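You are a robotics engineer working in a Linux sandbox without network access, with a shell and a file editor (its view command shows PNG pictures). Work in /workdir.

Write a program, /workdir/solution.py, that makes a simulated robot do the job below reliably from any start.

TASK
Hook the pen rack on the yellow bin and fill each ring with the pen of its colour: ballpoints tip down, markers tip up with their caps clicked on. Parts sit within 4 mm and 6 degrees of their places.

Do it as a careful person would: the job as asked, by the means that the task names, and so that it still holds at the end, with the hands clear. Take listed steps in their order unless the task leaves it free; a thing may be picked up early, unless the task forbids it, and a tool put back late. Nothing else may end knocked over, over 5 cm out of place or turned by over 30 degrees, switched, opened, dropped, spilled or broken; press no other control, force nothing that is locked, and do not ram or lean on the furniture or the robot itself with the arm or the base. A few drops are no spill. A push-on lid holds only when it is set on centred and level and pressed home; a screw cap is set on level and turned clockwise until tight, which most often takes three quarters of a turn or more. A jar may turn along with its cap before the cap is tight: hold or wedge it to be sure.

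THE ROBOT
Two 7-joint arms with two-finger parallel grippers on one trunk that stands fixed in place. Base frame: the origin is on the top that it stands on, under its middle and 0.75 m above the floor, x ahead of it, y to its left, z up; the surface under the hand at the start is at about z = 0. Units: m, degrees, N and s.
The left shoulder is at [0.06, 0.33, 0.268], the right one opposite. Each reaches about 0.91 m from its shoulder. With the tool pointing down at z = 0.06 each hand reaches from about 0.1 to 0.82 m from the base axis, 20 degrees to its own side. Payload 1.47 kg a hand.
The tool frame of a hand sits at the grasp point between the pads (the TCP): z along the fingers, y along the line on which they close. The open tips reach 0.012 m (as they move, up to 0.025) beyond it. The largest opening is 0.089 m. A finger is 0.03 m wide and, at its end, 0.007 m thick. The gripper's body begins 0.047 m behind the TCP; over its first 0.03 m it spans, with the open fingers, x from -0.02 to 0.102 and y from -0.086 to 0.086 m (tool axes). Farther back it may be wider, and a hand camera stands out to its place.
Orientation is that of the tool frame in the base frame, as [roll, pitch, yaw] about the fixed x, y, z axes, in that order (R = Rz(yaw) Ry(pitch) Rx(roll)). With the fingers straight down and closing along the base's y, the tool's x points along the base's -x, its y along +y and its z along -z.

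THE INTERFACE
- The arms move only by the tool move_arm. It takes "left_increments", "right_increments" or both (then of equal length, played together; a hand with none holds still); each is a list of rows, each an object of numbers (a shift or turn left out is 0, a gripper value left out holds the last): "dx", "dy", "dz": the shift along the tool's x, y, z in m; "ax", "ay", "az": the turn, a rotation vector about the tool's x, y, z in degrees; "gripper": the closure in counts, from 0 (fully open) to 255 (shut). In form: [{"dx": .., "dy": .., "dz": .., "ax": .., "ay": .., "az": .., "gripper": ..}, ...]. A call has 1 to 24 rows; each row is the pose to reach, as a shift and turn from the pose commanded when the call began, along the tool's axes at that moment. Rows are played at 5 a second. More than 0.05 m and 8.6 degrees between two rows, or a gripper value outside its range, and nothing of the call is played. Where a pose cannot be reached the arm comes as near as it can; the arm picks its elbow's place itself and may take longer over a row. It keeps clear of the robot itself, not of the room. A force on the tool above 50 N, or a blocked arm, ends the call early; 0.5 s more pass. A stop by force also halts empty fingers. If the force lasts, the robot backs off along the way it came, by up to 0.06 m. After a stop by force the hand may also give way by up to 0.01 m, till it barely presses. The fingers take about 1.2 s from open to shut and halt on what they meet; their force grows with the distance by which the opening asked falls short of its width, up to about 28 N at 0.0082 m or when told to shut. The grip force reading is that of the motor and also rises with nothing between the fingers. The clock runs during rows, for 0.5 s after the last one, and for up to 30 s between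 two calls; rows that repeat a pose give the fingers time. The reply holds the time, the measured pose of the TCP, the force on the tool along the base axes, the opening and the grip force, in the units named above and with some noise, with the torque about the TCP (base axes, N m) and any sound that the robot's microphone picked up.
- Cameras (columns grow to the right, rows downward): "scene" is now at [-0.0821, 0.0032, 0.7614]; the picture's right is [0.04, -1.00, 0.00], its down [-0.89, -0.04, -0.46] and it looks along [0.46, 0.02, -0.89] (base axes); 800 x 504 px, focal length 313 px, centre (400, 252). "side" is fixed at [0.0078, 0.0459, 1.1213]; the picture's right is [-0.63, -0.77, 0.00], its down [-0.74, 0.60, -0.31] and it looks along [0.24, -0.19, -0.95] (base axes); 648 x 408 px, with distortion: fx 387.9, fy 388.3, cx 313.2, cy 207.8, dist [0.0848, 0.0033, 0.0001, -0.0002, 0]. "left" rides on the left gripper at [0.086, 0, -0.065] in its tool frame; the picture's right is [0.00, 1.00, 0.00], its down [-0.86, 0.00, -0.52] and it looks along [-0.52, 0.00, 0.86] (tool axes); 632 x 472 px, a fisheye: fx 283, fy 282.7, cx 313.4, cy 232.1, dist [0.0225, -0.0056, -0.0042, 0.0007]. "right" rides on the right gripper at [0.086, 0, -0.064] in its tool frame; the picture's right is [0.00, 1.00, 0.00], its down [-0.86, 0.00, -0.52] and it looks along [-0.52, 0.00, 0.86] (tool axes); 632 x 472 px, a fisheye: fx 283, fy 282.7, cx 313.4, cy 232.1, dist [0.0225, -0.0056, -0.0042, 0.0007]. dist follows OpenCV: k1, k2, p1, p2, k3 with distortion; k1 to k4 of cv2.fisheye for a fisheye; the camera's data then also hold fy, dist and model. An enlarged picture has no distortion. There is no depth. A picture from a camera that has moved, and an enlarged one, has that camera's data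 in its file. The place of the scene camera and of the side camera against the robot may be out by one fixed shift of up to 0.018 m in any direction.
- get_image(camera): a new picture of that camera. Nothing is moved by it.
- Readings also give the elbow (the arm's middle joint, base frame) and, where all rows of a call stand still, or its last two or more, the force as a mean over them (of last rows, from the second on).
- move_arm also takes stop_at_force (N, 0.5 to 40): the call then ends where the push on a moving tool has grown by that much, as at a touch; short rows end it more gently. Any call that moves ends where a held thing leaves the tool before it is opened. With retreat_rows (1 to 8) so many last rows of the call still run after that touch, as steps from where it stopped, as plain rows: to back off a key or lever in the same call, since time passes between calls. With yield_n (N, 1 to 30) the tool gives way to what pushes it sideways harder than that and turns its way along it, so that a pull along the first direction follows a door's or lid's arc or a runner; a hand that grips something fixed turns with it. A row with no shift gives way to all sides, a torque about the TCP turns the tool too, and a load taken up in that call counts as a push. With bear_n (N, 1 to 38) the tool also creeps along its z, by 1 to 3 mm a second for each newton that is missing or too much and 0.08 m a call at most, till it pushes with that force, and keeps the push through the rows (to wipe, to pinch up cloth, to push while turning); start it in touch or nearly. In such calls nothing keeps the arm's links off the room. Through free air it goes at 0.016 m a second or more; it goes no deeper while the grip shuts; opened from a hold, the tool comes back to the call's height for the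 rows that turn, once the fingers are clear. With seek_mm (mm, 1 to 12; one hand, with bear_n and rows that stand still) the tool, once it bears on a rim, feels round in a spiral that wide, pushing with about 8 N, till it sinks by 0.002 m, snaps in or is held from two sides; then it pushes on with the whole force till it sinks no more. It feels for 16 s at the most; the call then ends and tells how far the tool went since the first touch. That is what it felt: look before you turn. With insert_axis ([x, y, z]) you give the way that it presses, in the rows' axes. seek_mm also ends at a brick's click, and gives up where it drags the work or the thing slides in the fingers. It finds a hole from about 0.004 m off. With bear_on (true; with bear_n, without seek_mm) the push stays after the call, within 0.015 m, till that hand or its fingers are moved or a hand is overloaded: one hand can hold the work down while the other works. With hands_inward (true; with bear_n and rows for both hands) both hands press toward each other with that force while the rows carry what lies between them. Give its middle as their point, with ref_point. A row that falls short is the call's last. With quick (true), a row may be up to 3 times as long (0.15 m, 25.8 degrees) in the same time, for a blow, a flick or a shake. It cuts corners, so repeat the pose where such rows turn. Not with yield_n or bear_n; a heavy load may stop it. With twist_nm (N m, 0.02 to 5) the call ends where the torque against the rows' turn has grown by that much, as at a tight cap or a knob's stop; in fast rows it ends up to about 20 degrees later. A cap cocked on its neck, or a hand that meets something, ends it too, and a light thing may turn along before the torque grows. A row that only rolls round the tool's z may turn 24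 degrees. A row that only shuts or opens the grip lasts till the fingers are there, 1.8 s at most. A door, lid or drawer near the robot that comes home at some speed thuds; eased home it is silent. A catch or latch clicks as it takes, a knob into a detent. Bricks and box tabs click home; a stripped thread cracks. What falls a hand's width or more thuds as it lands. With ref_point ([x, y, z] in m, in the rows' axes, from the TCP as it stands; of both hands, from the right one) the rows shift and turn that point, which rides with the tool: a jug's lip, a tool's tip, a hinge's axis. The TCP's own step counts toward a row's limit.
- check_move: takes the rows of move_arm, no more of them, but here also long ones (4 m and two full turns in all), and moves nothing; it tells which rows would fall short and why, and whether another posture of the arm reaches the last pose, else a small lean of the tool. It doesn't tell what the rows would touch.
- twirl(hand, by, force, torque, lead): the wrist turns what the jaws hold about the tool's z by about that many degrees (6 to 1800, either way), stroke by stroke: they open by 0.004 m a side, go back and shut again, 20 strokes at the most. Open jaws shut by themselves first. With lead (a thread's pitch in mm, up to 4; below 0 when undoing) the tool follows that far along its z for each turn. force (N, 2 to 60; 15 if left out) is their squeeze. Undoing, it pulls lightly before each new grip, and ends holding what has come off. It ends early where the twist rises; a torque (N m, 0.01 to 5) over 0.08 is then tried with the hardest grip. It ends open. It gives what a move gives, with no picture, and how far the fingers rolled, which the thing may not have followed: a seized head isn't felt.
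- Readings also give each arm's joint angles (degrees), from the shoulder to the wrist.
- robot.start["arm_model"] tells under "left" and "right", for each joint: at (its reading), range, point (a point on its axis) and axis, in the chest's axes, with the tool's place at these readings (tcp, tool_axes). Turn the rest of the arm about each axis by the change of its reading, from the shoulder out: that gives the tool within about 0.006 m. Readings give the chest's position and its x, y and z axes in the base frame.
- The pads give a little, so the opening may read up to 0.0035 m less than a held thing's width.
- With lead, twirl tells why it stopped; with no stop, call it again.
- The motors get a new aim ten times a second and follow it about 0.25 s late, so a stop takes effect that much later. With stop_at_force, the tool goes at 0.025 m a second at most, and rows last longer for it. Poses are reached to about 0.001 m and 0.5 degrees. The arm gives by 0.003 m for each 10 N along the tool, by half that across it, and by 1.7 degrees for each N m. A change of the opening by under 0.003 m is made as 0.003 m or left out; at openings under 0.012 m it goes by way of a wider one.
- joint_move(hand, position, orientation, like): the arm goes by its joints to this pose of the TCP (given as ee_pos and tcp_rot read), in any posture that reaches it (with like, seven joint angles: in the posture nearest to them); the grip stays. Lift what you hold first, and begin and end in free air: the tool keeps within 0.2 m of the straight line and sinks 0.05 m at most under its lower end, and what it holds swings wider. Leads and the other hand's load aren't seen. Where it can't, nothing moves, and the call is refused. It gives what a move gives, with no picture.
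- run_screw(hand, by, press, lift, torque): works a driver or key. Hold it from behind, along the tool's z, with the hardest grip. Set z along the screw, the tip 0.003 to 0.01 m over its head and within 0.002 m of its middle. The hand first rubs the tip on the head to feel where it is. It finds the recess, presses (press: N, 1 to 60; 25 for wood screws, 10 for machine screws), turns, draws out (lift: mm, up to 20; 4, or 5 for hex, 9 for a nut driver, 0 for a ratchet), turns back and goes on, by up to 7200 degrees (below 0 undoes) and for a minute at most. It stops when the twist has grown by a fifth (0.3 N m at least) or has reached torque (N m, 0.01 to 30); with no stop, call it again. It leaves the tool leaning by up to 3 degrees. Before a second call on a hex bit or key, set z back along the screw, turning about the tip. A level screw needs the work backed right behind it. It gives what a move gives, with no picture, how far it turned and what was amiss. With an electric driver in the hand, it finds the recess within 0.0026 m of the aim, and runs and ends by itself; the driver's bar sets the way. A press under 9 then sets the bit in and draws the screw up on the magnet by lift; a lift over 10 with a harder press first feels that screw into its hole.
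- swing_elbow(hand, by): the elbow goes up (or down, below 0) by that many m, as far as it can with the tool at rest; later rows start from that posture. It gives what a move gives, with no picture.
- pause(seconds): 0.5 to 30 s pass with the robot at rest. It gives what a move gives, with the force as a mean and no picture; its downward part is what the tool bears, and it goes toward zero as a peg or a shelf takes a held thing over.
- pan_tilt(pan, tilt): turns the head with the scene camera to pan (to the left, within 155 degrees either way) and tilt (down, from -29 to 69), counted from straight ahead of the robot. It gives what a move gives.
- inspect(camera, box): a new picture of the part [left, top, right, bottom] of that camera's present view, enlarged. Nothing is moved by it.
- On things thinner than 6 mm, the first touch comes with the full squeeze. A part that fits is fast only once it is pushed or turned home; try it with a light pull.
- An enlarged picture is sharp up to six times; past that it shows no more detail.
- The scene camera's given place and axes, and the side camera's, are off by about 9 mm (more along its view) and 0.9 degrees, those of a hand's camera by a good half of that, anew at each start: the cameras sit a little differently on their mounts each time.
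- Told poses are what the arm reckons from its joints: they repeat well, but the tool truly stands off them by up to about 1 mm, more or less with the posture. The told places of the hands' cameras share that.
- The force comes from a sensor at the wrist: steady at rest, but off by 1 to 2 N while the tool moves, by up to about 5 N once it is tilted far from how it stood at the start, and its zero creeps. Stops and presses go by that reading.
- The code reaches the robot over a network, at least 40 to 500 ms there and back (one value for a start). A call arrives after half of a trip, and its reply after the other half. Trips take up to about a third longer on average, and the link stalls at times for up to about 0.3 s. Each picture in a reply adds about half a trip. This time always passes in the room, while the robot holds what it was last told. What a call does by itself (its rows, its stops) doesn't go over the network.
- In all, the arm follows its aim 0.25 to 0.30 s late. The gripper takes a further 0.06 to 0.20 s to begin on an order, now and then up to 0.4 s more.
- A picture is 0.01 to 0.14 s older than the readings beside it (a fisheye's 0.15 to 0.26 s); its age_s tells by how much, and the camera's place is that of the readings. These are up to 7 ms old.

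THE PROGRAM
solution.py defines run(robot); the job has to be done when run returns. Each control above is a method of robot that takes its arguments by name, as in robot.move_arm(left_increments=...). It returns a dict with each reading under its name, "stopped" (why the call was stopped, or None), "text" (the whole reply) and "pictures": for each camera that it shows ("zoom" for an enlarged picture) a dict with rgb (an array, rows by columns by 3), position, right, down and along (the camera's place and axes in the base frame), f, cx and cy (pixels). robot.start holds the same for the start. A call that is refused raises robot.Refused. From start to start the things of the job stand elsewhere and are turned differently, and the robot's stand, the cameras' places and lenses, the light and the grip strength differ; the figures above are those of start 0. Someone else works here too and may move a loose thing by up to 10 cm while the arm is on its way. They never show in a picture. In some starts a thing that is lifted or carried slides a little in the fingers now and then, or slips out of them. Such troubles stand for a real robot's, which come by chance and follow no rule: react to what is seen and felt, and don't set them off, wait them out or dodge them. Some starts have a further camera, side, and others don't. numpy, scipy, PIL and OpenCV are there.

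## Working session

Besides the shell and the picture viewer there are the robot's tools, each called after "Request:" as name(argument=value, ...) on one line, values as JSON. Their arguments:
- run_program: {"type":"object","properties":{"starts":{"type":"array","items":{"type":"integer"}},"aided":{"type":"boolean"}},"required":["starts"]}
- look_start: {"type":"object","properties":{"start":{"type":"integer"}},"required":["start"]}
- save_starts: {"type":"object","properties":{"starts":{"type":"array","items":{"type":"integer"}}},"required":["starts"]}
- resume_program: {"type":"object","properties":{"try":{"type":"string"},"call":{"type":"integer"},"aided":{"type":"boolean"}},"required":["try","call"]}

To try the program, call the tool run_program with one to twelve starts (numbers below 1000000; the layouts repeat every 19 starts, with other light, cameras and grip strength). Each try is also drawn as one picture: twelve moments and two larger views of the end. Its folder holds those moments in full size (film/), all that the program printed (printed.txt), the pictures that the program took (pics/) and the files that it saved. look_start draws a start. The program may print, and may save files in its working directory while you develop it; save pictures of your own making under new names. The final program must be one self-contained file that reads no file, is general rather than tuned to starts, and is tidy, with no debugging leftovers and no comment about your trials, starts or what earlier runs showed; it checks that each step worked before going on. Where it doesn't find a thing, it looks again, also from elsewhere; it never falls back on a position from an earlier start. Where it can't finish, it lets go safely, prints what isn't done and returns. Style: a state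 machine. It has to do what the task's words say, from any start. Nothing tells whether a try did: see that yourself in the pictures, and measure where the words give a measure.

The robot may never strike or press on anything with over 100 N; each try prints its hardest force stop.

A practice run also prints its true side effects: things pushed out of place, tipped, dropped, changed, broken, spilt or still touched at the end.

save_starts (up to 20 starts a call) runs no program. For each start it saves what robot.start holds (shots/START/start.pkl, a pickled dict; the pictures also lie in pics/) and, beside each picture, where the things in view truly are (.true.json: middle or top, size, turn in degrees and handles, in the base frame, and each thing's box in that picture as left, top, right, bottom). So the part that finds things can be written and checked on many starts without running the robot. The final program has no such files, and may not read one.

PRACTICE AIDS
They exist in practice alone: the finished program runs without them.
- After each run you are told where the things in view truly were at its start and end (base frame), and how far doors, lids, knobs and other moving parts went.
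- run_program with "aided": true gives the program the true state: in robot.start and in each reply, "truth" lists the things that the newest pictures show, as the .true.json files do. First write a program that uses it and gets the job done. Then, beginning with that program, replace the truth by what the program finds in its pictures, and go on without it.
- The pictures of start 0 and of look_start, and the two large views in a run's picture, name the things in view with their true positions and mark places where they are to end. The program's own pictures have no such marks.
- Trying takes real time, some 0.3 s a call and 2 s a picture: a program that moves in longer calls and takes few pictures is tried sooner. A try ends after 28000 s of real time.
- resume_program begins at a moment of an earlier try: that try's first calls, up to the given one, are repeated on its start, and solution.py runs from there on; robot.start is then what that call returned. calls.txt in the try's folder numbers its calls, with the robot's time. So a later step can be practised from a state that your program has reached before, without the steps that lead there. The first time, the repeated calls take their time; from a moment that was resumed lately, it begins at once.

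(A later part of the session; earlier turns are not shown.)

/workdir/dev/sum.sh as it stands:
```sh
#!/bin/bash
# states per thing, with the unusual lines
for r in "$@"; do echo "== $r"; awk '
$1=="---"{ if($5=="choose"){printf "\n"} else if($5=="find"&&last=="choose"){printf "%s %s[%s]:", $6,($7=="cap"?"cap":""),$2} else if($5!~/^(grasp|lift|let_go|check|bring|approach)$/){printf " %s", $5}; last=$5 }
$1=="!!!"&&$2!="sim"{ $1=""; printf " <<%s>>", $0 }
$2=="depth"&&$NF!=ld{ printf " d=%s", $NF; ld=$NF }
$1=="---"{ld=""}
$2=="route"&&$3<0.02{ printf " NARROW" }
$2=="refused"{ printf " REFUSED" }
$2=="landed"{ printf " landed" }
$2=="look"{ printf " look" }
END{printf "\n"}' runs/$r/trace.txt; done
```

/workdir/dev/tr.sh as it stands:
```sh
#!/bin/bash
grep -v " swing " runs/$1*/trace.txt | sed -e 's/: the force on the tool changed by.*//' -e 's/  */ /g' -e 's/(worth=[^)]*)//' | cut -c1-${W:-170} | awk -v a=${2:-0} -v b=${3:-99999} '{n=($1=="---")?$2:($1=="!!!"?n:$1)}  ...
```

View /workdir/runs/043_start350/film.png

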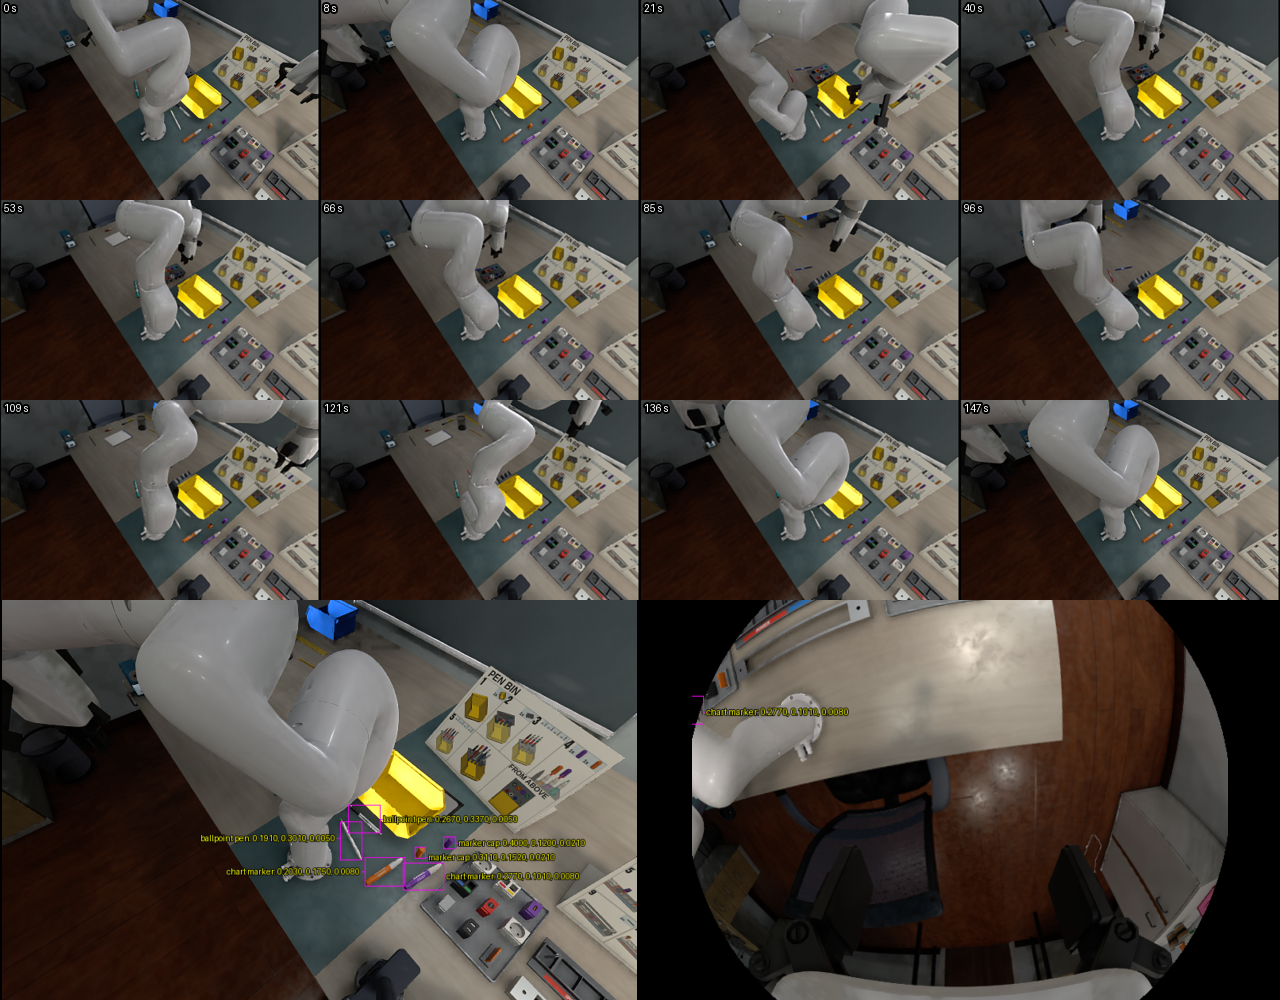

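```bash
cd /workdir; python3 -c "
from PIL import Image
ims=[Image.open(f'runs/043_start350/pics/{n}.png').convert('RGB').resize((632,472)) for n in ['055_left','057_zoom','069_left','074_left','080_left','103_left']]
m=Image.new('RGB',(632*3,472*2))
for i,im in enumerate(ims): m.paste(im,(632*(i%3),472*(i//3)))
m.save('dev/m.png')"; cat src/f_things.py
```

```text
# ---------------------------------------------------------------- the things of the job

# Each paint's hue, how far off it may seem, and the saturations from which it begins to count and counts in full.
HUES = {"red": (2, 11, 0.35, 0.7), "orange": (32, 10, 0.3, 0.6), "yellow": (55, 11, 0.6, 1.0), "green": (107, 16, 0.15, 0.3),
        "teal": (180, 11, 0.42, 0.65), "blue": (-135, 14, 0.25, 0.5), "purple": (-83, 22, 0.15, 0.35)}
PAINTS = [*HUES, "white", "dim", "black", "pitch"]

# How a thing looks when it rests on the table. `rest` is its pose in a level frame on the table. `wanted` and
# `unwanted` are groups of (point in that frame, paint); the first wanted point is the one that is searched for.
# Its `weight` is low where many other things look like it.
Pattern = namedtuple("Pattern", "rest wanted unwanted weight", defaults=[1.0])


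def circle(middle, radius, count):
    return np.array([np.r_[middle + radius * heading(angle), heading(angle + 90)] for angle in np.arange(count) * 360 / count])


def polyline(corners, spacing):
    return strokes(list(zip(corners, corners[1:])), spacing)


class Bin:
    """Origin on the table under its middle, x toward its low front."""
    name = "bin"
    middle = np.array([0, 0, 0.055])
    half = np.array([0.119, 0.0805])
    rounding = 0
    rims = [[(0.1198, -0.076, 0.0555), (0.1198, 0.076, 0.0555)], [(0.115, 0.0805, 0.06), (0.085, 0.0805, 0.1085), (-0.1, 0.0805, 0.1085)],
            [(-0.119, 0.076, 0.1085), (-0.119, -0.076, 0.1085)], [(-0.1, -0.0805, 0.1085), (0.085, -0.0805, 0.1085), (0.115, -0.0805, 0.06)]]
    foot = [(0.088, -0.075, 0), (0.088, 0.075, 0), (-0.102, 0.075, 0), (-0.102, -0.075, 0), (0.088, -0.075, 0)]
    boxes = [((-0.119, -0.08, 0.09), (-0.098, 0.08, 0.11)), ((-0.103, -0.076, 0), (-0.098, 0.076, 0.09)), ((0.088, -0.079, 0), (0.118, 0.079, 0.056)),
             ((-0.103, -0.075, 0), (0.105, -0.07, 0.09)), ((-0.103, 0.07, 0), (0.105, 0.075, 0.09)),
             ((-0.103, -0.081, 0.09), (0.092, -0.07, 0.11)), ((-0.103, 0.07, 0.09), (0.092, 0.081, 0.11))]

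    def __init__(self):
        self.walls = [(polyline(rim, 0.003), polyline(self.foot[side:side + 2], 0.003)) for side, rim in enumerate(self.rims)]
        rim = np.vstack([rim[::7, :3] for rim, _ in self.walls])
        inside = [((0.03, 0, 0.1), "yellow")] + [(point * [0.93, 0.88, 1], "yellow") for point in rim]
        self.patterns = [Pattern(np.eye(4), [inside], [[(point * [1.1, 1.15, 1], "yellow") for point in rim]])]

    def outline(self, eye):
        """Of each wall, the rim or the foot: whichever stands out against the table."""
        return np.vstack([foot if np.cross(foot[0, 3:], rim[len(rim) // 2, :3] - foot[0, :3]) @ (eye - foot[0, :3]) > 0 else rim
                          for rim, foot in self.walls])


class Rack:
    """Origin on its plate under the middle of its tab, x toward the ballpoints' row."""
    name = sort = "rack"
    middle = np.array([-0.0095, 0, 0])
    yaws = (0,)
    rounding = 0
    width = 0.0075
    height = 0.046
    depth = 0.042
    seat = pose([-0.0555, 0, 0.114])
    holes = {colour: np.array([row, (place - 1.5) * 0.035, 0.0]) for row, colours in
             ((-0.0303, "black orange purple teal"), (0.0303, "red white blue clear")) for place, colour in enumerate(colours.split())}
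    boxes = [((-0.068, -0.083, -0.046), (0.049, 0.083, 0.0)), ((-0.004, -0.023, 0), (0.004, 0.023, 0.03))]
    surround = np.array(list(itertools.product((-0.055, 0.052), (-0.078, 0.078), (0,))))
    tab = np.array([(0, y, z, 0.008) for y in (-0.016, -0.005, 0.005, 0.016) for z in (0.009, 0.022)])
    balls = np.array([(x, y, -0.028, 0.02) for x in (-0.045, -0.01, 0.025) for y in (-0.058, -0.02, 0.02, 0.058)]
                     + [(x, y, -0.004, 0.015) for x in np.linspace(-0.06, 0.041, 6) for y in np.linspace(-0.075, 0.075, 8)])

    def __init__(self):
        radii = {colour: (0.0096, 0.016) if hole[0] < 0 else (0.0065, 0.0128) for colour, hole in self.holes.items()}
        self.edges = np.vstack([circle(self.holes[colour], radius, 24) for colour in radii for radius in radii[colour]])
        self.rings = {colour: [(point, colour) for point in circle(self.holes[colour], np.mean(radii[colour]), 6)[:, :3]] for colour in radii}
        self.patterns = [self.resting(UP * height) for height in (self.height, self.seat[2, 3])]

    def resting(self, top):
        """The rings' paints have to be there, and not between the rows."""
        wanted = [[(point + top, paint) for colour in colours.split() for point, paint in self.rings[colour]]
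                  for colours in ("red orange", "teal blue purple", "black white")]
        return Pattern(pose(top), wanted, [[(self.holes[colour] * [0, 1, 0] + top, colour) for colour in ("red", "teal", "orange", "blue")]])

    def outline(self, eye):
        return self.edges

    rims = outline


class Round:
    """A pen or a cap. Origin at the end that goes down, x along it.

    `profile` lists (place, radius) along it, `stripes` (end, paint), `marks` the places
    where an edge runs round it, and `clip` is a line beside it, all in mm."""

    def __init__(self, sort, name, profile, stripes, marks, clip=None):
        self.sort, self.name, self.profile = sort, name, np.array(profile) / 1000
        self.length, self.radius = self.profile[-1, 0], self.profile[:, 1].max()
        self.middle = np.array([self.length / 2, 0, 0])
        self.width = 2 * self.radius_at(self.length / 2)
        self.stripes, self.marks = stripes, np.array(marks) / 1000
        ends, slants = (0, 180) if stripes[0][1] == stripes[-1][1] else (0,), (0, 16, -16) if sort == "cap" else (0,)
        self.yaws = [end + slant for end in ends for slant in slants]  # by which a match of its paints may be turned
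        self.boxes, self.rounding = [((0.003, 0, 0), (self.length - 0.003, 0, 0))], self.radius + 0.0005
        places = np.linspace(self.radius, self.length - self.radius, math.ceil(self.length / self.radius / 1.3))
        self.balls = np.array([(place, 0, 0, self.radius) for place in places])
        self.surround = np.array(list(itertools.product((-0.008, self.length + 0.008), *[(-self.radius - 0.003, self.radius + 0.003)] * 2)))
        lines = [[(*one, 0), (*other, 0)] for one, other in zip(self.profile, self.profile[1:]) if other[0] - one[0] > 0.003]
        self.sides = strokes(lines + ([] if clip is None else [np.array(clip) / 1000]), 0.002)
        self.patterns = [self.resting(stripes, pose(UP * self.radius), 0.007)]

    def radius_at(self, place):
        return np.interp(place, *self.profile.T)

    def resting(self, stripes, rest, beyond):
        """Its stripes' paints have to be there, and to stop at both flanks and both ends."""
        ends = np.array([0] + [end for end, _ in stripes]) / 1000
        wanted = [[(carry(rest, (place, 0, 0)), paint) for place in np.linspace(start + 0.004, end - 0.004, max(2, round((end - start) / 0.01)))]
                  for start, end, (_, paint) in zip(ends, ends[1:], stripes) if paint]
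        unwanted = [[(point + [0, side * (self.radius + 0.007), 0], paint) for stripe in wanted for point, paint in stripe] for side in (-1, 1)]
        unwanted.append([(carry(rest, (place, 0, 0)) + [way * steps * beyond, 0, 0], stripe[0][1]) for steps in (1, 1.5, 2)
                         for place, way, stripe in ((0, -1, wanted[0]), (self.length, 1, wanted[-1]))])
        wanted.sort(key=lambda stripe: (stripe[0][1] in ("white", "dim") and self.name != "white", -len(stripe)))
        return Pattern(rest, wanted, unwanted)

    def flanks(self, eye):
        """Its edges to either side, as seen from there."""
        distance, aside = np.linalg.norm(eye[1:]), unit(np.cross([1, 0, 0], eye))
        places, radii = self.sides[:, :1] * [1, 0, 0], self.sides[:, 1:2]
        reach = radii / np.sqrt(np.maximum(0.1, 1 - (radii / distance) ** 2))
        return np.vstack([np.c_[places + reach * side, self.sides[:, 3:4] * [1, 0, 0] + self.sides[:, 4:5] * side] for side in (-aside, aside)])

    def rims(self, eye):
        """The edges that run across it, as seen from there."""
        toward, angles, edges = unit(eye * [0, 1, 1]), np.linspace(-0.9, 0.9, 9)[:, None], []
        aside = np.cross([1, 0, 0], toward)
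        for mark in self.marks:
            end_on = (mark == self.marks[0] and eye[0] < 0) or (mark == self.marks[-1] and eye[0] > self.length)
            facing = -toward if end_on else toward
            points = [mark, 0, 0] + self.radius_at(mark) * (np.cos(angles) * facing + np.sin(angles) * aside)
            edges.append(np.c_[points, np.cos(angles) * aside - np.sin(angles) * facing])
        return np.vstack(edges)

    def outline(self, eye):
        return np.vstack([self.flanks(eye), self.rims(eye)])


def make_things():
    barrel = [(0, 7.0), (2, 7.5), (18, 7.5), (18.1, 8.5), (102, 8.5)]
    capped = barrel + [(102.1, 8.75), (136, 8.75), (143.5, 7.5)]
    bare = barrel + [(102.1, 6.5), (118, 6.5), (128, 3.5), (128.1, 2.4), (136, 1.2)]
    slim = [(0, 1.3), (16, 4.5), (16.1, 5.2), (50, 5.2), (50.1, 4.75), (130, 4.75), (130.1, 2.75), (139, 2.75)]
    clip = [(88, 8, 0), (124, 8, 0)]
    things = [Rack(),
              Round("marker", "black", capped, [(19, "black"), (62, "white"), (143, "black")], (0, 19.5, 61.5, 143)),
              Round("marker", "teal", capped, [(82, "teal"), (102, "white"), (143, "teal")], (2, 82.5, 101.7, 143.3)),
              *[Round("marker", colour, bare, [(82, colour), (128, "white")], (2, 82.5, 101.7, 128.3, 136)) for colour in ("orange", "purple")],
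              *[Round("cap", f"{colour} cap", [(0, 8.75), (34, 8.75), (42, 7.5)], [(42, colour)], (0, 42)) for colour in ("orange", "purple")],
              Round("ballpoint", "red", slim, [(66, "red"), (88, "white"), (139, "red")], (0, 66, 88, 129.5, 139), clip),
              Round("ballpoint", "white", slim, [(130, "white"), (139, "green")], (0, 130, 139), clip),
              Round("ballpoint", "blue", slim, [(66, "blue"), (88, "white"), (139, "blue")], (0, 67.5, 86, 129.5, 139), clip),
              Round("ballpoint", "clear", slim, [(16, None), (50, "black"), (139, "white")], (0, 16, 50.3, 129.7, 138.7), clip)]
    things = {thing.name: thing for thing in [Bin(), *things]}
    # A cap may also stand, and on a light ground the clear barrel looks dim.
    for cap in (things["orange cap"], things["purple cap"]):
        cap.patterns.insert(0, cap.resting(cap.stripes, pose([0, 0, 0], turn("y", -90)), 0.014))
    clear = things["clear"]
    clear.patterns.append(clear.resting([(16, None), (50, "pitch"), (92, "dim")], pose(UP * clear.radius), 0.007)._replace(weight=0.68))
    return things


# ---------------------------------------------------------------- finding things by their paint

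CELL = 0.002
MAP_CORNER = np.array([-0.4, -1.0, 0.006])
MAP_SIZE = (700, 1000)
MAP_POINTS = (MAP_CORNER + CELL * np.moveaxis(np.mgrid[:MAP_SIZE[0], :MAP_SIZE[1], :1][..., 0], 0, -1)).astype(np.float32)
Sighting = namedtuple("Sighting", "worth match grain pose")


def ramp(values, low, high):
    return np.clip((values - low) / (high - low), 0, 1)


def paints_in(colours, lighter):
    """How much of each paint there is in logarithmic colours that are so much lighter than what lies around them."""
    red, green, blue = np.moveaxis(colours, -1, 0)
    warm, leafy = red - (green + blue) / 2, (green - blue) * 0.866
    hues, saturation = np.degrees(np.arctan2(leafy, warm)), np.hypot(warm, leafy)
    shares = [ramp(saturation, weak, strong) * ramp(np.abs(wrap(hues - hue)), off + 6, off) for hue, off, weak, strong in HUES.values()]
    grey = ramp(saturation, 0.5, 0.3)
    white = ramp(lighter, 0.03, 0.25) * (1 - shares[PAINTS.index("purple")])
    dim, black, pitch = ramp(lighter, -0.04, -0.15) * ramp(lighter, -0.65, -0.45), ramp(lighter, -0.2, -0.5), ramp(lighter, -0.55, -0.8)
    return np.array(shares + [shade * grey for shade in (white, dim, black, pitch)])


def paint_share(picture, place, marks):
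    """How much of their hues a picture shows at those marks (point on a thing, paint) that are in sight."""
    points = carry(place, [point for point, paint in marks if paint in HUES])
    hues = [PAINTS.index(paint) for _, paint in marks if paint in HUES]
    shares = paints_in(picture.log_colours(points[None]), np.zeros((1, len(points))))[hues, 0, range(len(points))]
    shown = picture.shows(points)
    return (shares[shown].sum() + 0.3) / (shown.sum() + 1)


class PaintMap:
    """The paints that a picture shows, laid out on the table."""

    def __init__(self, picture):
        self.picture, self.eye = picture, picture.eye
        strips = [np.s_[row:row + 50] for row in range(0, MAP_SIZE[0], 50)]
        colours = np.vstack([picture.log_colours(MAP_POINTS[strip]) for strip in strips])
        light = colours.mean(axis=2)
        lighter = light - 2.5 - cv2.medianBlur(((light - 2.5) * 80).clip(0, 255).astype(np.uint8), 31) / np.float32(80)
        self.paints = np.zeros((len(PAINTS), *MAP_SIZE), np.float16)
        for strip in strips:
            shown = np.kron(picture.shows(MAP_POINTS[strip][2::5, 2::5]), np.ones((5, 5), bool)) & picture.frames(MAP_POINTS[strip])
            self.paints[:, strip] = paints_in(colours[strip], lighter[strip]) * shown
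        self.paints[:, [0, -1]], self.paints[:, :, [0, -1]] = 0, 0

    def grain(self, point):
        """The length on the table that one pixel covers there."""
        return ((point - self.eye) ** 2).sum(axis=-1) / self.eye[2] / self.picture.focal[0]

    def stretch(self, heights):
        """How much farther from the camera a point at this height appears on the map."""
        return (self.eye[2] - MAP_CORNER[2]) / np.maximum(0.01, self.eye[2] - heights)

    def share(self, places, ways, group):
        """How much of a group's paints is there, for patterns at these places and ways (complex numbers)."""
        eye, corner, total = complex(*self.eye[:2]), complex(*MAP_CORNER[:2]), np.zeros(len(places), np.float32)
        for (x, y, z), paint in group:
            cells = (places + ways * complex(x, y) - eye) * float(self.stretch(z) / CELL) + ((eye - corner) / CELL + 0.5 + 0.5j)
            rows, columns = cells.real.astype(np.int32).clip(0, MAP_SIZE[0] - 1), cells.imag.astype(np.int32).clip(0, MAP_SIZE[1] - 1)
            total += self.paints[PAINTS.index(paint)].take(rows * MAP_SIZE[1] + columns)
        return total / len(group)

    def matches(self, pattern):
        """Places, ways and matches at which the pattern fits at all."""
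        first, paint = pattern.wanted[0][0]
        cells = np.argwhere(self.paints[PAINTS.index(paint)] > 0.5)
        cells = cells[np.random.default_rng(0).permutation(len(cells))[:6000]]
        firsts = (self.eye[:2] + (MAP_CORNER[:2] + cells * CELL - self.eye[:2]) / self.stretch(first[2])) @ [1, 1j]
        ways = np.tile(np.exp(1j * np.radians(np.arange(0, 360, 4))), len(cells)).astype(np.complex64)
        places = (np.repeat(firsts, 90) - ways * complex(*first[:2])).astype(np.complex64)
        promising = self.share(places, ways, pattern.wanted[0][::math.ceil(len(pattern.wanted[0]) / 5)]) > 0.45
        places, ways = places[promising], ways[promising]
        matches = np.ones(len(places))
        for group in pattern.wanted:
            matches *= ((self.share(places, ways, group) + 0.1) / 1.1) ** (1 / len(pattern.wanted))
            places, ways, matches = (values[matches > 0.4] for values in (places, ways, matches))
        return places, ways, matches - np.max([self.share(places, ways, group) for group in pattern.unwanted], axis=0)

    def search(self, thing):
        """Where the thing may rest: the best few matches of its patterns, each worth less if seen from afar."""
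        sightings = []
        for pattern in thing.patterns:
            places, ways, matches = self.matches(pattern)
            middles = places + ways * complex(*carry(pattern.rest, thing.middle)[:2])
            for _ in range(3):
                if matches.max(initial=0) < 0.35:
                    break
                around = np.abs(middles - middles[matches.argmax()]) < 0.04
                alike = np.flatnonzero(around & (matches > matches.max() - 0.02))
                best = alike[np.abs(middles[alike] - middles[alike].mean()).argmin()]
                found = level_pose(places[best].real, places[best].imag, 0, np.angle(ways[best], deg=True)) @ pattern.rest
                grain = self.grain(carry(found, thing.middle))
                sightings.append(Sighting(pattern.weight * matches[best] * (1.1 - min(0.9, 80 * grain)), matches[best], grain, found))
                matches[around] = 0
        return sorted(sightings, key=lambda sighting: -sighting.worth)
```

View /workdir/dev/m.png

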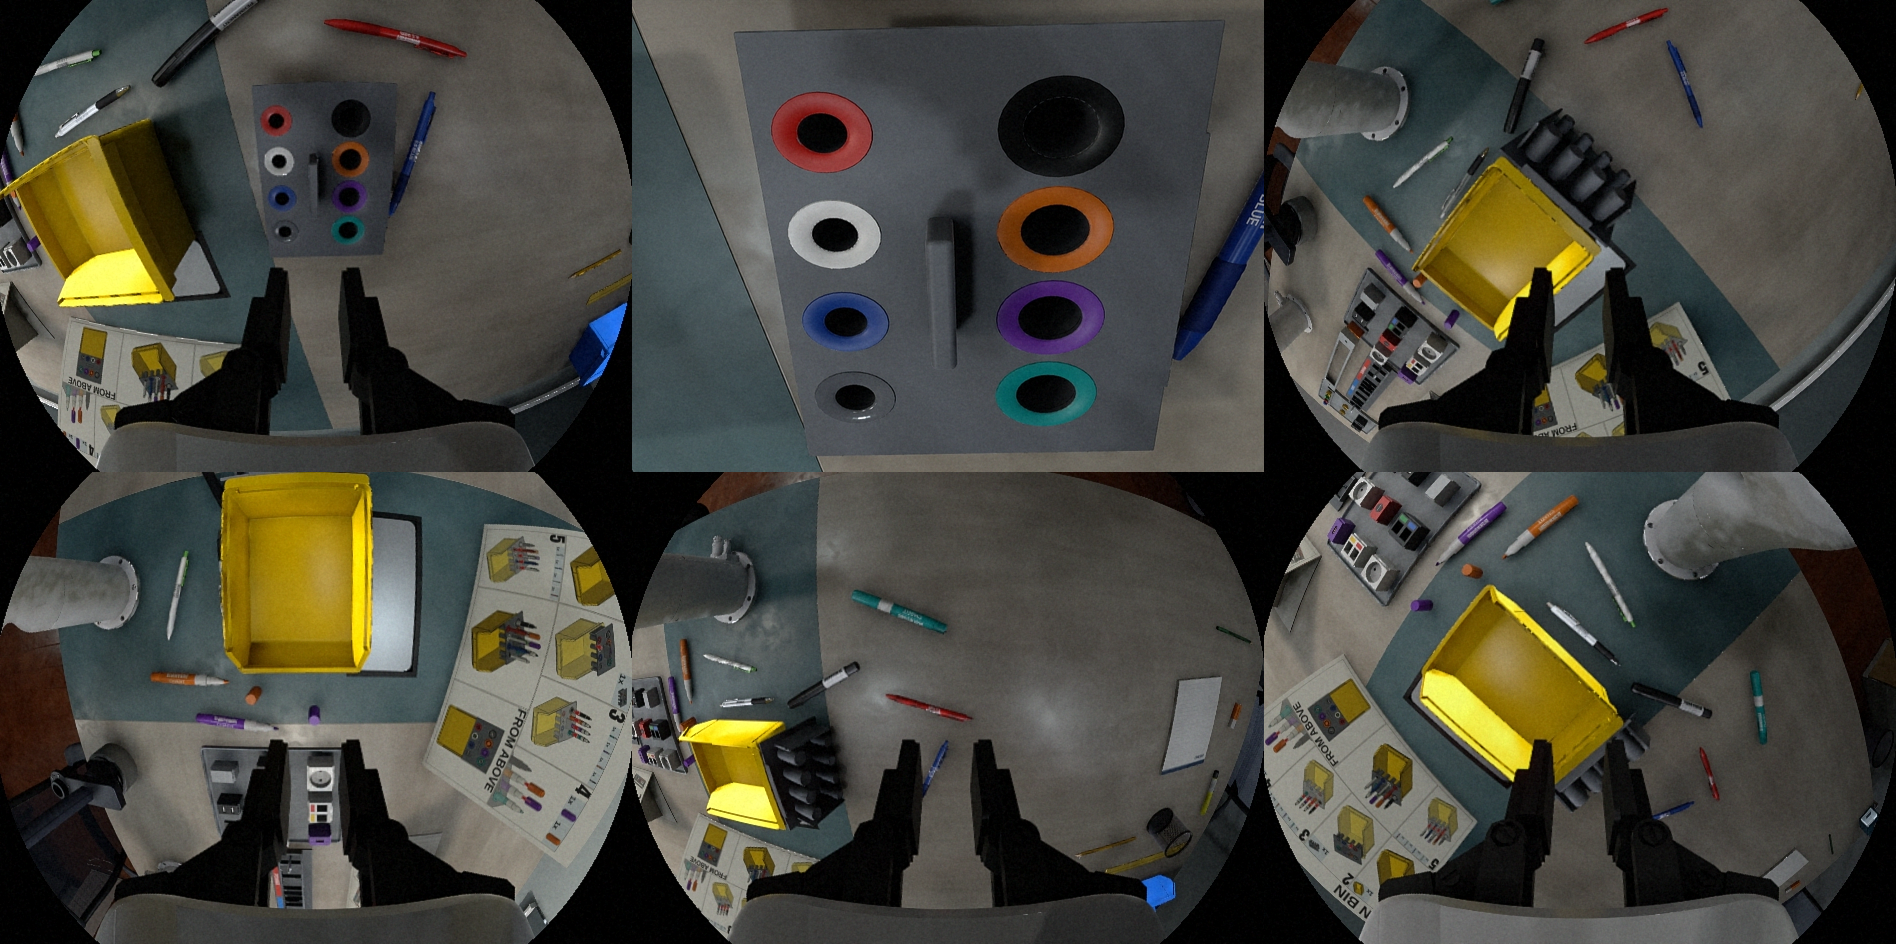

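```bash
cd /workdir; for r in $(ls runs); do if [ -f runs/$r/trace.txt ] && grep -q "left the tool\|not in the fingers" runs/$r/trace.txt; then echo "== $r: $(tail -2 runs/$r/trace.txt | head -1 | cut -c1-90)"; awk '$1=="---"{st=$5" "$6" "($7=="cap"?"cap":"")} /left the tool/{print "    LEFT in", st, $5,$6} /not in the fingers/{print "    notin", st}' runs/$r/trace.txt; fi; done | tail -150
```

```text
== 027_start8: !!! Not done: white.
    notin grasp rack 
== 028_start4: !!! Not done: rack, red, blue, white.
    LEFT in lift rack  row 5
== 030_start4: !!! The rack is on the bin and all pens are in it.
    notin grasp purple cap
== 035_start212: !!! Not done: purple cap.
    LEFT in bring purple cap hand): the
    LEFT in insert blue  row 1
    notin insert blue 
== 035_start214: !!! Not done: clear.
    LEFT in recover clear  row 4
    LEFT in recover clear  row 3
    LEFT in recover clear  row 4
== 037_start238: !!! Not done: rack, black, teal, orange, purple, orange cap, purple cap, red, white, blue,
    LEFT in bring rack  hand): the
== 037_start245: !!! Not done: purple cap.
    LEFT in lift rack  row 6
== 038_start307: !!! The rack is on the bin and all pens are in it.
    notin grasp rack 
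== 038_start308: !!! The rack is on the bin and all pens are in it.
    notin grasp clear 
== 039_start312: !!! The rack is on the bin and all pens are in it.
    LEFT in lift rack  row 7
    notin lift rack 
== 039_start314: !!! The rack is on the bin and all pens are in it.
    notin grasp rack 
== 039_start315: !!! The rack is on the bin and all pens are in it.
    LEFT in lift rack  row 5
== 041_start328: !!! The rack is on the bin and all pens are in it.
    notin grasp clear 
    notin grasp clear 
== 041_start329: !!! Not done: orange cap.
    LEFT in bring orange cap hand): the
== 042_start342: !!! The rack is on the bin and all pens are in it.
    LEFT in lift orange cap row 7
    notin lift orange cap
== 042_start343: !!! Not done: purple cap.
    LEFT in bring purple cap hand): the
    notin bring purple cap
== 042_start347: !!! The rack is on the bin and all pens are in it.
    notin grasp rack 
== 043_start350: !!! Not done: rack, black, teal, orange, purple, orange cap, purple cap, red, white, blue,
    notin grasp rack 
    LEFT in lift rack  row 7
    notin lift rack 
```

```bash
cd /workdir; dev/sum.sh 043_start348 043_start349 043_start351 043_start352 043_start353 043_start354 043_start355 043_start356 043_start357 043_start358 043_start359 | cut -c1-260
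```

```text
== 043_start348
 survey sweep look
rack [28]: examine hook
black [53]: examine set_down find examine insert d=0.0002 d=-0.0011 d=-0.0005 << black: it did not go into its ring>> recover insert d=0.0425
teal [120]: examine insert d=0.0425
orange [155]: examine insert d=0.0418
purple [197]: examine insert d=0.0417
orange cap[230]: examine press
purple cap[266]: examine press
red [295]: examine insert d=0.0162 d=0.0164 d=0.0391
white [330]: examine insert d=0.0422
blue [363]: examine set_down find examine insert d=0.0410
clear [426]: examine drag find examine insert d=0.0412
 finish report << The rack is on the bin and all pens are in it.>>
== 043_start349
 survey sweep look
rack [29]: examine hook
black [54]: examine REFUSED insert d=0.0419
teal [100]: look find look find look find look find look find REFUSED REFUSED REFUSED examine find examine insert d=0.0417
orange [161]: examine insert d=0.0429
purple [198]: examine insert d=0.0425
orange cap[229]: examine press
purple cap[257]: examine press
red [286]: examine insert d=0.0407
white [319]: examine insert d=0.0408
blue [353]: examine insert d=0.0408
clear [388]: examine find examine find peer find peer find examine find peer find examine drag find examine insert d=0.0409
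 finish report << The rack is on the bin and all pens are in it.>>
== 043_start351
 survey sweep look
rack [28]: examine hook
black [53]: examine insert d=0.0002 d=0.0425
teal [85]: examine set_down find examine insert d=0.0417
orange [155]: examine insert d=0.0418
purple [189]: examine insert d=0.0418
orange cap[222]: put_off
purple cap[222]: examine press
orange cap[251]: peer nudge find examine press
red [295]: examine insert d=0.0406
white [338]: examine insert d=0.0404
blue [372]: examine set_down find examine insert d=0.0403
clear [441]: peer nudge find examine insert d=0.0402
 finish report << The rack is on the bin and all pens are in it.>>
== 043_start352
 survey sweep look
rack [28]: examine hook
black [54]: examine insert d=0.0426
teal [92]: examine insert d=0.0419
orange [134]: examine set_down REFUSED find examine insert d=0.0424
purple [199]: examine find look find look find look find look find peer find look find look find examine find examine find look find look find look find examine find look find examine find scout find peer find look find look find examine insert d=0.0421
orange cap[342]: examine press
purple cap[370]: examine REFUSED press
red [405]: examine insert d=0.0405
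white [439]: examine insert d=0.0406
blue [472]: examine insert d=0.0404
clear [507]: examine drag find examine insert d=0.0174 d=0.0416
 finish report << The rack is on the bin and all pens are in it.>>
== 043_start353
 survey sweep look
rack [28]: examine hook
black [57]: examine insert d=0.0416
teal [97]: examine insert d=0.0411
orange [140]: examine insert insert d=0.0407
purple [173]: examine insert d=0.0423
orange cap[203]: examine press
purple cap[232]: examine press
red [261]: examine insert d=0.0400
white [293]: examine insert d=0.0403
blue [328]: examine insert d=0.0137 d=0.0142 d=0.0388
clear [367]: examine drag find examine REFUSED insert d=0.0402
 finish report << The rack is on the bin and all pens are in it.>>
== 043_start354
 survey sweep look
rack [28]: examine hook
black [54]: examine insert d=-0.0003 d=0.0420
teal [95]: examine insert d=0.0424
orange [127]: examine set_down REFUSED REFUSED find examine insert d=0.0407
purple [190]: examine insert d=0.0428
orange cap[221]: examine press
purple cap[250]: examine press
red [279]: examine insert d=0.0408
white [312]: examine insert d=0.0427
blue [350]: examine insert d=0.0409
clear [385]: examine drag find examine REFUSED insert d=0.0413
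 finish report << The rack is on the bin and all pens are in it.>>
== 043_start355
 survey sweep look
rack [29]: examine hook
black [55]: examine insert d=0.0377
teal [93]: examine insert d=0.0420
orange [127]: examine insert d=0.0422
purple [160]: examine insert d=0.0425
orange cap[192]: examine press
purple cap[228]: examine press
red [257]: examine insert d=0.0404
white [290]: examine insert d=0.0385
blue [324]: examine insert d=0.0404
clear [359]: examine drag find examine insert d=0.0407
 finish report << The rack is on the bin and all pens are in it.>>
== 043_start356
 survey sweep look
rack [29]: examine hook
black [54]: examine insert d=0.0416
teal [92]: examine insert d=0.0423
orange [134]: examine insert d=0.0424
purple [166]: examine insert d=0.0425
orange cap[198]: examine press
purple cap[227]: examine press
red [255]: examine insert d=0.0407
white [288]: examine insert d=0.0407
blue [330]: examine insert d=0.0409
clear [365]: examine drag find examine REFUSED insert d=0.0412
 finish report << The rack is on the bin and all pens are in it.>>
== 043_start357
 survey sweep look
rack [29]: examine hook
black [55]: examine insert d=0.0417
teal [96]: examine insert d=0.0421
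orange [128]: examine insert d=0.0426
purple [179]: examine insert d=0.0437
orange cap[212]: examine press
purple cap[240]: examine press
red [269]: look find look find examine insert d=0.0409
white [302]: examine insert d=0.0436
blue [343]: examine insert d=0.0407
clear [378]: examine drag find examine insert d=0.0407
 finish report << The rack is on the bin and all pens are in it.>>
== 043_start358
 survey sweep look
rack [28]: examine hook
black [54]: examine insert d=0.0418
teal [94]: scout find examine insert d=0.0421
orange [134]: examine insert d=0.0397
purple [171]: examine insert d=0.0427
orange cap[202]: examine press
purple cap[231]: examine REFUSED press
red [266]: examine insert d=0.0405
white [298]: examine insert d=0.0160 d=0.0403
blue [343]: examine insert d=0.0407
clear [379]: examine find examine drag find examine insert d=0.0165 d=0.0416
 finish report << The rack is on the bin and all pens are in it.>>
== 043_start359
 survey sweep look
rack [28]: examine hook
black [54]: examine insert d=0.0426
teal [83]: examine set_down find examine insert d=0.0423
orange [142]: examine insert d=0.0426
purple [182]: examine find examine insert d=0.0413
orange cap[222]: examine press
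purple cap[253]: examine press
red [283]: examine insert d=0.0155 d=0.0403
white [316]: examine insert d=0.0399
blue [354]: examine insert d=0.0393
clear [390]: examine drag find examine insert d=0.0398
 finish report << The rack is on the bin and all pens are in it.>>
```

```bash
cd /workdir; W=200 dev/tr.sh 043_start352 197 325 | grep -v "route\|swing" | cut -c1-200
```

```text
--- 197 t=298 real=405,27,220M check orange left
 199 rack <[331.8 -74.8 114. ] rv[ 0. 0. -89.2] yaw-89.2> 0.7933 0.7988
 199 check <[-0.8 -0.2 0.3] rv[ 0. -0.1 0.4] yaw0.4> 0.9370
--- 199 t=299 real=408,28,220M choose orange left
--- 199 t=299 real=408,28,220M find purple left
--- 199 t=299 real=408,28,220M approach purple left
 199 sighting <[ 142.1 -347.7 8.5] rv[0. 0. 0.] yaw0.0> 0.8665 (np.float64(2.8991200431573), 'right', 22)
--- 208 t=314 real=423,28,220M examine purple right
 212 rest <[ 123.6 -345.6 8.5] rv[ 0. 0. -0.2] yaw-0.2> [0.3687 0.4022 0.4022 0.4078]
 212 rims 0.2889
 212 match [0.9757] 0.2722
--- 212 t=316 real=430,29,220M find purple right
 212 look at [ 0.7 -0.2 0. ]
--- 212 t=316 real=430,29,220M find purple right
 212 look at [ 0.6 -0.4 0. ]
--- 216 t=322 real=438,30,220M find purple right
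 216 look at [ 0.05 -0.35 0. ]
--- 216 t=322 real=438,30,220M find purple right
 216 look at [-0.05 0. 0. ]
--- 216 t=322 real=438,30,220M find purple right
--- 216 t=322 real=438,30,220M approach purple right
 216 sighting <[ 174.7 -353.1 8.5] rv[ 0. 0. 140.] yaw140.0> 0.5803 []
--- 216 t=322 real=439,32,220M peer purple right
--- 216 t=322 real=440,32,220M find purple right
 216 look at [0.65 0.15 0. ]
--- 227 t=339 real=457,33,220M find purple left
 227 look at [ 0. -0.5 0. ]
--- 235 t=350 real=470,34,220M find purple right
--- 235 t=350 real=470,34,220M approach purple right
 235 sighting <[ 415. -584. 8.5] rv[ 0. 0. 168.] yaw168.0> 0.5599 (np.float64(2.6484311923421786), 'right', 22)
--- 237 t=354 real=473,34,220M examine purple right
 241 rest <[ 402.7 -580.6 8.5] rv[ 0. 0. 172.3] yaw172.3> [0.2682 0.2737 0.3296 0.2514]
 241 rims 0.5111
 241 match [0.6174] 0.3504
--- 241 t=357 real=480,35,220M find purple right
--- 241 t=357 real=480,35,220M approach purple right
 241 sighting <[ 214.6 -342.1 8.5] rv[ 0. 0. 180.] yaw180.0> 0.5020 (np.float64(14.766330918688363), 'right', 'relay')
--- 245 t=366 real=489,36,220M examine purple right
 249 rest <[ 173.5 -366.2 8.5] rv[ 0. 0. 135.4] yaw135.4> [0.1837 0.2207 0.1200 0.2194]
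 249 rims 0.0833
 249 match [0.5039] 0.4593
--- 249 t=368 real=495,37,220M find purple right
 249 look at [-0.15 -0.1 0. ]
--- 259 t=388 real=521,42,220M find purple right
 259 look at [ 0.8 -0.1 0. ]
--- 259 t=388 real=521,42,220M find purple right
 259 look at [0.1 0.3 0. ]
--- 259 t=388 real=521,43,220M find purple right
--- 259 t=388 real=521,43,220M approach purple right
 259 sighting <[ 412. -587.6 8.5] rv[ 0. 0. 84.] yaw84.0> 0.4666 (np.float64(1.859500426116031), 'right', 22)
--- 264 t=399 real=532,44,220M examine purple right
 266 match [] 1.0000
--- 266 t=400 real=535,44,220M find purple right
 266 look at [ 0.75 -0.35 0. ]
--- 271 t=407 real=544,46,220M find purple right
--- 271 t=407 real=544,46,220M approach purple right
 271 sighting <[ 295.3 -293.2 8.5] rv[ 0. 0. 12.] yaw12.0> 0.4830 (np.float64(14.21822135649428), 'right', 'relay')
--- 277 t=417 real=554,47,220M examine purple right
 281 rest <[ 319. -292.1 8.5] rv[ 0. 0. 20.4] yaw20.4> [0.1397 0.1732 0.1899 0.1676]
 281 rims 0.1556
 281 match [0.5262] 0.4901
--- 281 t=420 real=561,48,220M find purple right
--- 281 t=420 real=561,48,220M scout purple right
--- 296 t=436 real=584,51,220M find purple right
--- 296 t=436 real=584,51,220M approach purple right
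 296 sighting <[ 168.5 -341.8 8.5] rv[ -0. -0. -156.] yaw-156.0> 0.5254 []
--- 296 t=436 real=585,52,220M peer purple right
--- 296 t=436 real=586,52,220M find purple right
 296 look at [0.5 0.4 0. ]
--- 305 t=453 real=606,53,220M find purple left
 305 look at [0.2 0.45 0. ]
--- 309 t=458 real=613,54,220M find purple left
--- 309 t=458 real=613,54,220M approach purple left
 309 sighting <[ 141.1 -349.7 8.5] rv[0. 0. 0.] yaw0.0> 0.9180 (np.float64(2.7783133308633396), 'right', 22)
--- 314 t=468 real=622,54,220M examine purple right
 318 rest <[ 142.4 -343.2 8.5] rv[ 0. 0. -2.1] yaw-2.1> [0.7989 0.8101 0.8212 0.8212]
 318 rims 0.9556
 318 match [0.9998] -0.1712
 318 grip (kind=22 opening=0.0310 cost=0.6000) <[89.4 0. 20.9] rv[176.7 0. -34.3] yaw0.0>
--- 318 t=471 real=629,55,220M grasp purple right
 321 stopped stopped in row 6 (right hand)
 321 touch 0.0004
--- 323 t=481 real=637,55,220M lift purple right
 323 lift 0.0622 [0. 0. 0.]
--- 324 t=483 real=640,55,220M bring purple right
 324 deliveries [(cost=0.7859 hand=right choice=-89.1828) (cost=0.8323 hand=right choice=-89.1828) (cost=3.6248 hand=right choice=-89.1828)]
```

```bash
cd /workdir; W=200 dev/tr.sh 043_start349 386 445 | grep -v "route\|swing" | cut -c1-200; echo; W=200 dev/tr.sh 043_start348 80 119 | grep -v "route\|swing" | cut -c1-200
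```

```text
--- 386 t=608 real=795,58,240M check blue right
 388 rack <[382.2 -25. 114. ] rv[ 0. 0. -89.2] yaw-89.2> 0.8487 0.9588
 388 check <[ 1.5 -0.1 1. ] rv[ 0. -0. -1.1] yaw-1.1> 0.6988
--- 388 t=609 real=798,58,240M choose blue right
--- 388 t=609 real=798,58,240M find clear right
--- 388 t=609 real=798,58,240M approach clear right
 388 sighting <[ 560.2 -226.3 5.2] rv[ 0. 0. 168.] yaw168.0> 0.6896 (np.float64(2.9676416650819144), 'right', 0)
--- 391 t=615 real=803,59,240M examine clear right
 395 rest <[ 448.6 -219.1 5.2] rv[ 0. 0. -0.1] yaw-0.1> [0.4384 0.4384 0.4338 0.4247]
 395 rims 0.2222
 395 rest <[ 441. -233.2 5.2] rv[ 0. 0. 22.] yaw22.0> [0.1096 0.1142 0.1005 0.1096]
 395 rims 0.0667
 395 match [0.9349 0.5756] 0.2778
--- 395 t=618 real=811,60,240M find clear right
--- 395 t=618 real=811,60,240M approach clear right
 395 sighting <[553.8 22.7 5.2] rv[ 0. 0. -88.] yaw-88.0> 0.6687 (np.float64(1.4677723783575694), 'right', 16)
--- 397 t=628 real=821,63,240M examine clear right
 401 rest <[554.4 36.2 5.2] rv[ -0. -0. -90.] yaw-90.0> [0.4521 0.4658 0.4703 0.4658]
 401 rims 0.0667
 401 match [0.9805] 0.4333
--- 401 t=631 real=828,63,240M find clear right
--- 401 t=631 real=828,63,240M approach clear right
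 401 sighting <[468.3 -71.6 5.2] rv[ -0. -0. -92.] yaw-92.0> 0.7035 []
--- 401 t=631 real=828,64,240M peer clear right
 406 rest <[460.9 -63.5 5.2] rv[ 0. 0. -89.6] yaw-89.6> [0.2968 0.2922 0.2831 0.2557]
 406 rims 0.0667
 406 match [0.6028] 0.4333
--- 406 t=637 real=838,65,240M find clear right
--- 406 t=637 real=838,65,240M approach clear right
 406 sighting <[458.9 26.8 5.2] rv[ 0. 0. -88.] yaw-88.0> 0.6795 []
--- 406 t=637 real=838,65,240M peer clear right
 409 match [] 1.0000
--- 409 t=641 real=843,66,240M find clear right
--- 409 t=641 real=843,66,240M approach clear right
 409 sighting <[440.6 27.8 5.2] rv[ 0. 0. -16.] yaw-16.0> 0.6816 (np.float64(4.101771476618344), 'right', 9)
--- 411 t=646 real=847,67,240M examine clear right
 415 rest <[432.1 18.3 5.2] rv[0. 0. 0.4] yaw0.4> [0.4247 0.4612 0.4612 0.4612]
 415 rims 0.1778
 415 match [0.9200] 0.3222
--- 415 t=649 real=855,68,240M find clear right
--- 415 t=649 real=855,68,240M approach clear right
 415 sighting <[508.3 9.3 5.2] rv[ 0. 0. 160.] yaw160.0> 0.7090 []
--- 415 t=649 real=855,68,240M peer clear right
--- 415 t=649 real=855,68,240M find clear right
--- 415 t=649 real=855,68,240M approach clear right
 415 sighting <[254.7 -26.4 5.2] rv[ 0. 0. -80.] yaw-80.0> 0.6559 (np.float64(12.805748926976966), 'right', 'rake')
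--- 420 t=660 real=868,70,240M examine clear right
 424 rest <[258.6 -27.5 5.2] rv[ 0. 0. -83.2] yaw-83.2> [0.6849 0.6758 0.6804 0.6758]
 424 rims 0.8444
 424 match [0.9848] -0.1849
 424 grip (kind=rake opening=0.0200 cost=0.0000) <[69.5 14.1 24.1] rv[-115.8 115.8 21.5] yaw-90.0>
--- 424 t=663 real=875,71,240M grasp clear right
 427 stopped stopped in row 6 (right hand)
 427 touch 0.0005
--- 428 t=671 real=883,71,240M drag clear right
--- 430 t=675 real=887,71,240M find clear right
--- 430 t=675 real=887,71,240M approach clear right
 430 sighting <[219. -32.6 5.7] rv[ 0. 0. -83.2] yaw-83.2> 1.0000 (np.float64(2.423727467390669), 'right', 9)
--- 438 t=691 real=905,74,240M examine clear right
 442 rest <[214.5 -32. 5.2] rv[ 0. 0. -82.7] yaw-82.7> [0.7397 0.7352 0.7306 0.7306]
 442 rims 0.9111
 442 match [0.9911] -0.2397
 442 grip (kind=9 opening=0.0235 cost=0.1898) <[70.5 0. 22.3] rv[179.4 0. -14.1] yaw0.0>
--- 442 t=694 real=912,75,240M grasp clear right
 445 stopped stopped in row 6 (right hand)
 445 touch 0.0004

--- 81 t=142 real=194,21,266M lift black right
 81 lift 0.0714 [0. 0. 0.]
--- 82 t=144 real=197,21,266M bring black right
 82 deliveries [(cost=0.5209 hand=right choice=-59.5012) (cost=0.5502 hand=right choice=-59.5012) (cost=0.5915 hand=right choice=-44.5012)]
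--- 86 t=151 real=210,22,266M insert black right
 88 rack <[380.5 -27.5 114. ] rv[ 0. 0. -89.7] yaw-89.7> 0.9655 0.9364
 88 hold <[0.6 0. 2.2] rv[0.1 0.4 0.3] yaw0.3> [0.8253 0.8049 0.8000]
 93 rack <[385.9 -31.1 114. ] rv[ -0. -0. -91.3] yaw-91.3> 0.4000 0.4810
 93 hold <[0.1 0. 0.1] rv[0. 0.1 0. ] yaw0.0> [0.6937 0.6106 0.4779]
 96 stopped stopped in row 4 (right hand)
 96 depth [0.0001 0.0005 0.0002] 0.0002
 96 depth [0.0001 0.0005 0.0002] 0.0002
 98 depth [ 0.0011 0.0023 -0.0011] -0.0011
 100 depth [ 0.0015 0.0037 -0.0005] -0.0005
!!! black: it did not go into its ring
--- 102 t=220 real=326,23,266M recover black right
--- 103 t=222 real=328,23,266M bring black right
 103 deliveries [(cost=0.4255 hand=right choice=313.6954) (cost=0.5858 hand=right choice=268.6954) (cost=0.6602 hand=right choice=313.6954)]
--- 104 t=223 real=331,23,266M insert black right
 106 rack <[377.4 -21.4 114. ] rv[ -0. -0. -91.1] yaw-91.1> 0.8607 0.7532
 106 hold <[0.3 0.2 0.3] rv[-0. -1.7 -0.2] yaw-0.2> [0.8061 0.8160 0.8061]
 111 rack <[377.7 -20.4 114. ] rv[ -0. -0. -91.3] yaw-91.3> 0.8500 0.9000
 111 hold <[-0.2 -0.1 0.1] rv[0. 0.2 0.3] yaw0.3> [0.6161 0.6102 0.4755]
 114 stopped stopped in row 18 (right hand)
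 114 depth [-0.0005 0.0005 0.0425] 0.0425
 114 depth [-0.0005 0.0005 0.0425] 0.0425
 114 depth [-0.0005 0.0005 0.0425] 0.0425
 114 depth [-0.0005 0.0005 0.0425] 0.0425
--- 114 t=238 real=354,23,266M let_go black right
--- 118 t=243 real=359,23,266M check black right
```

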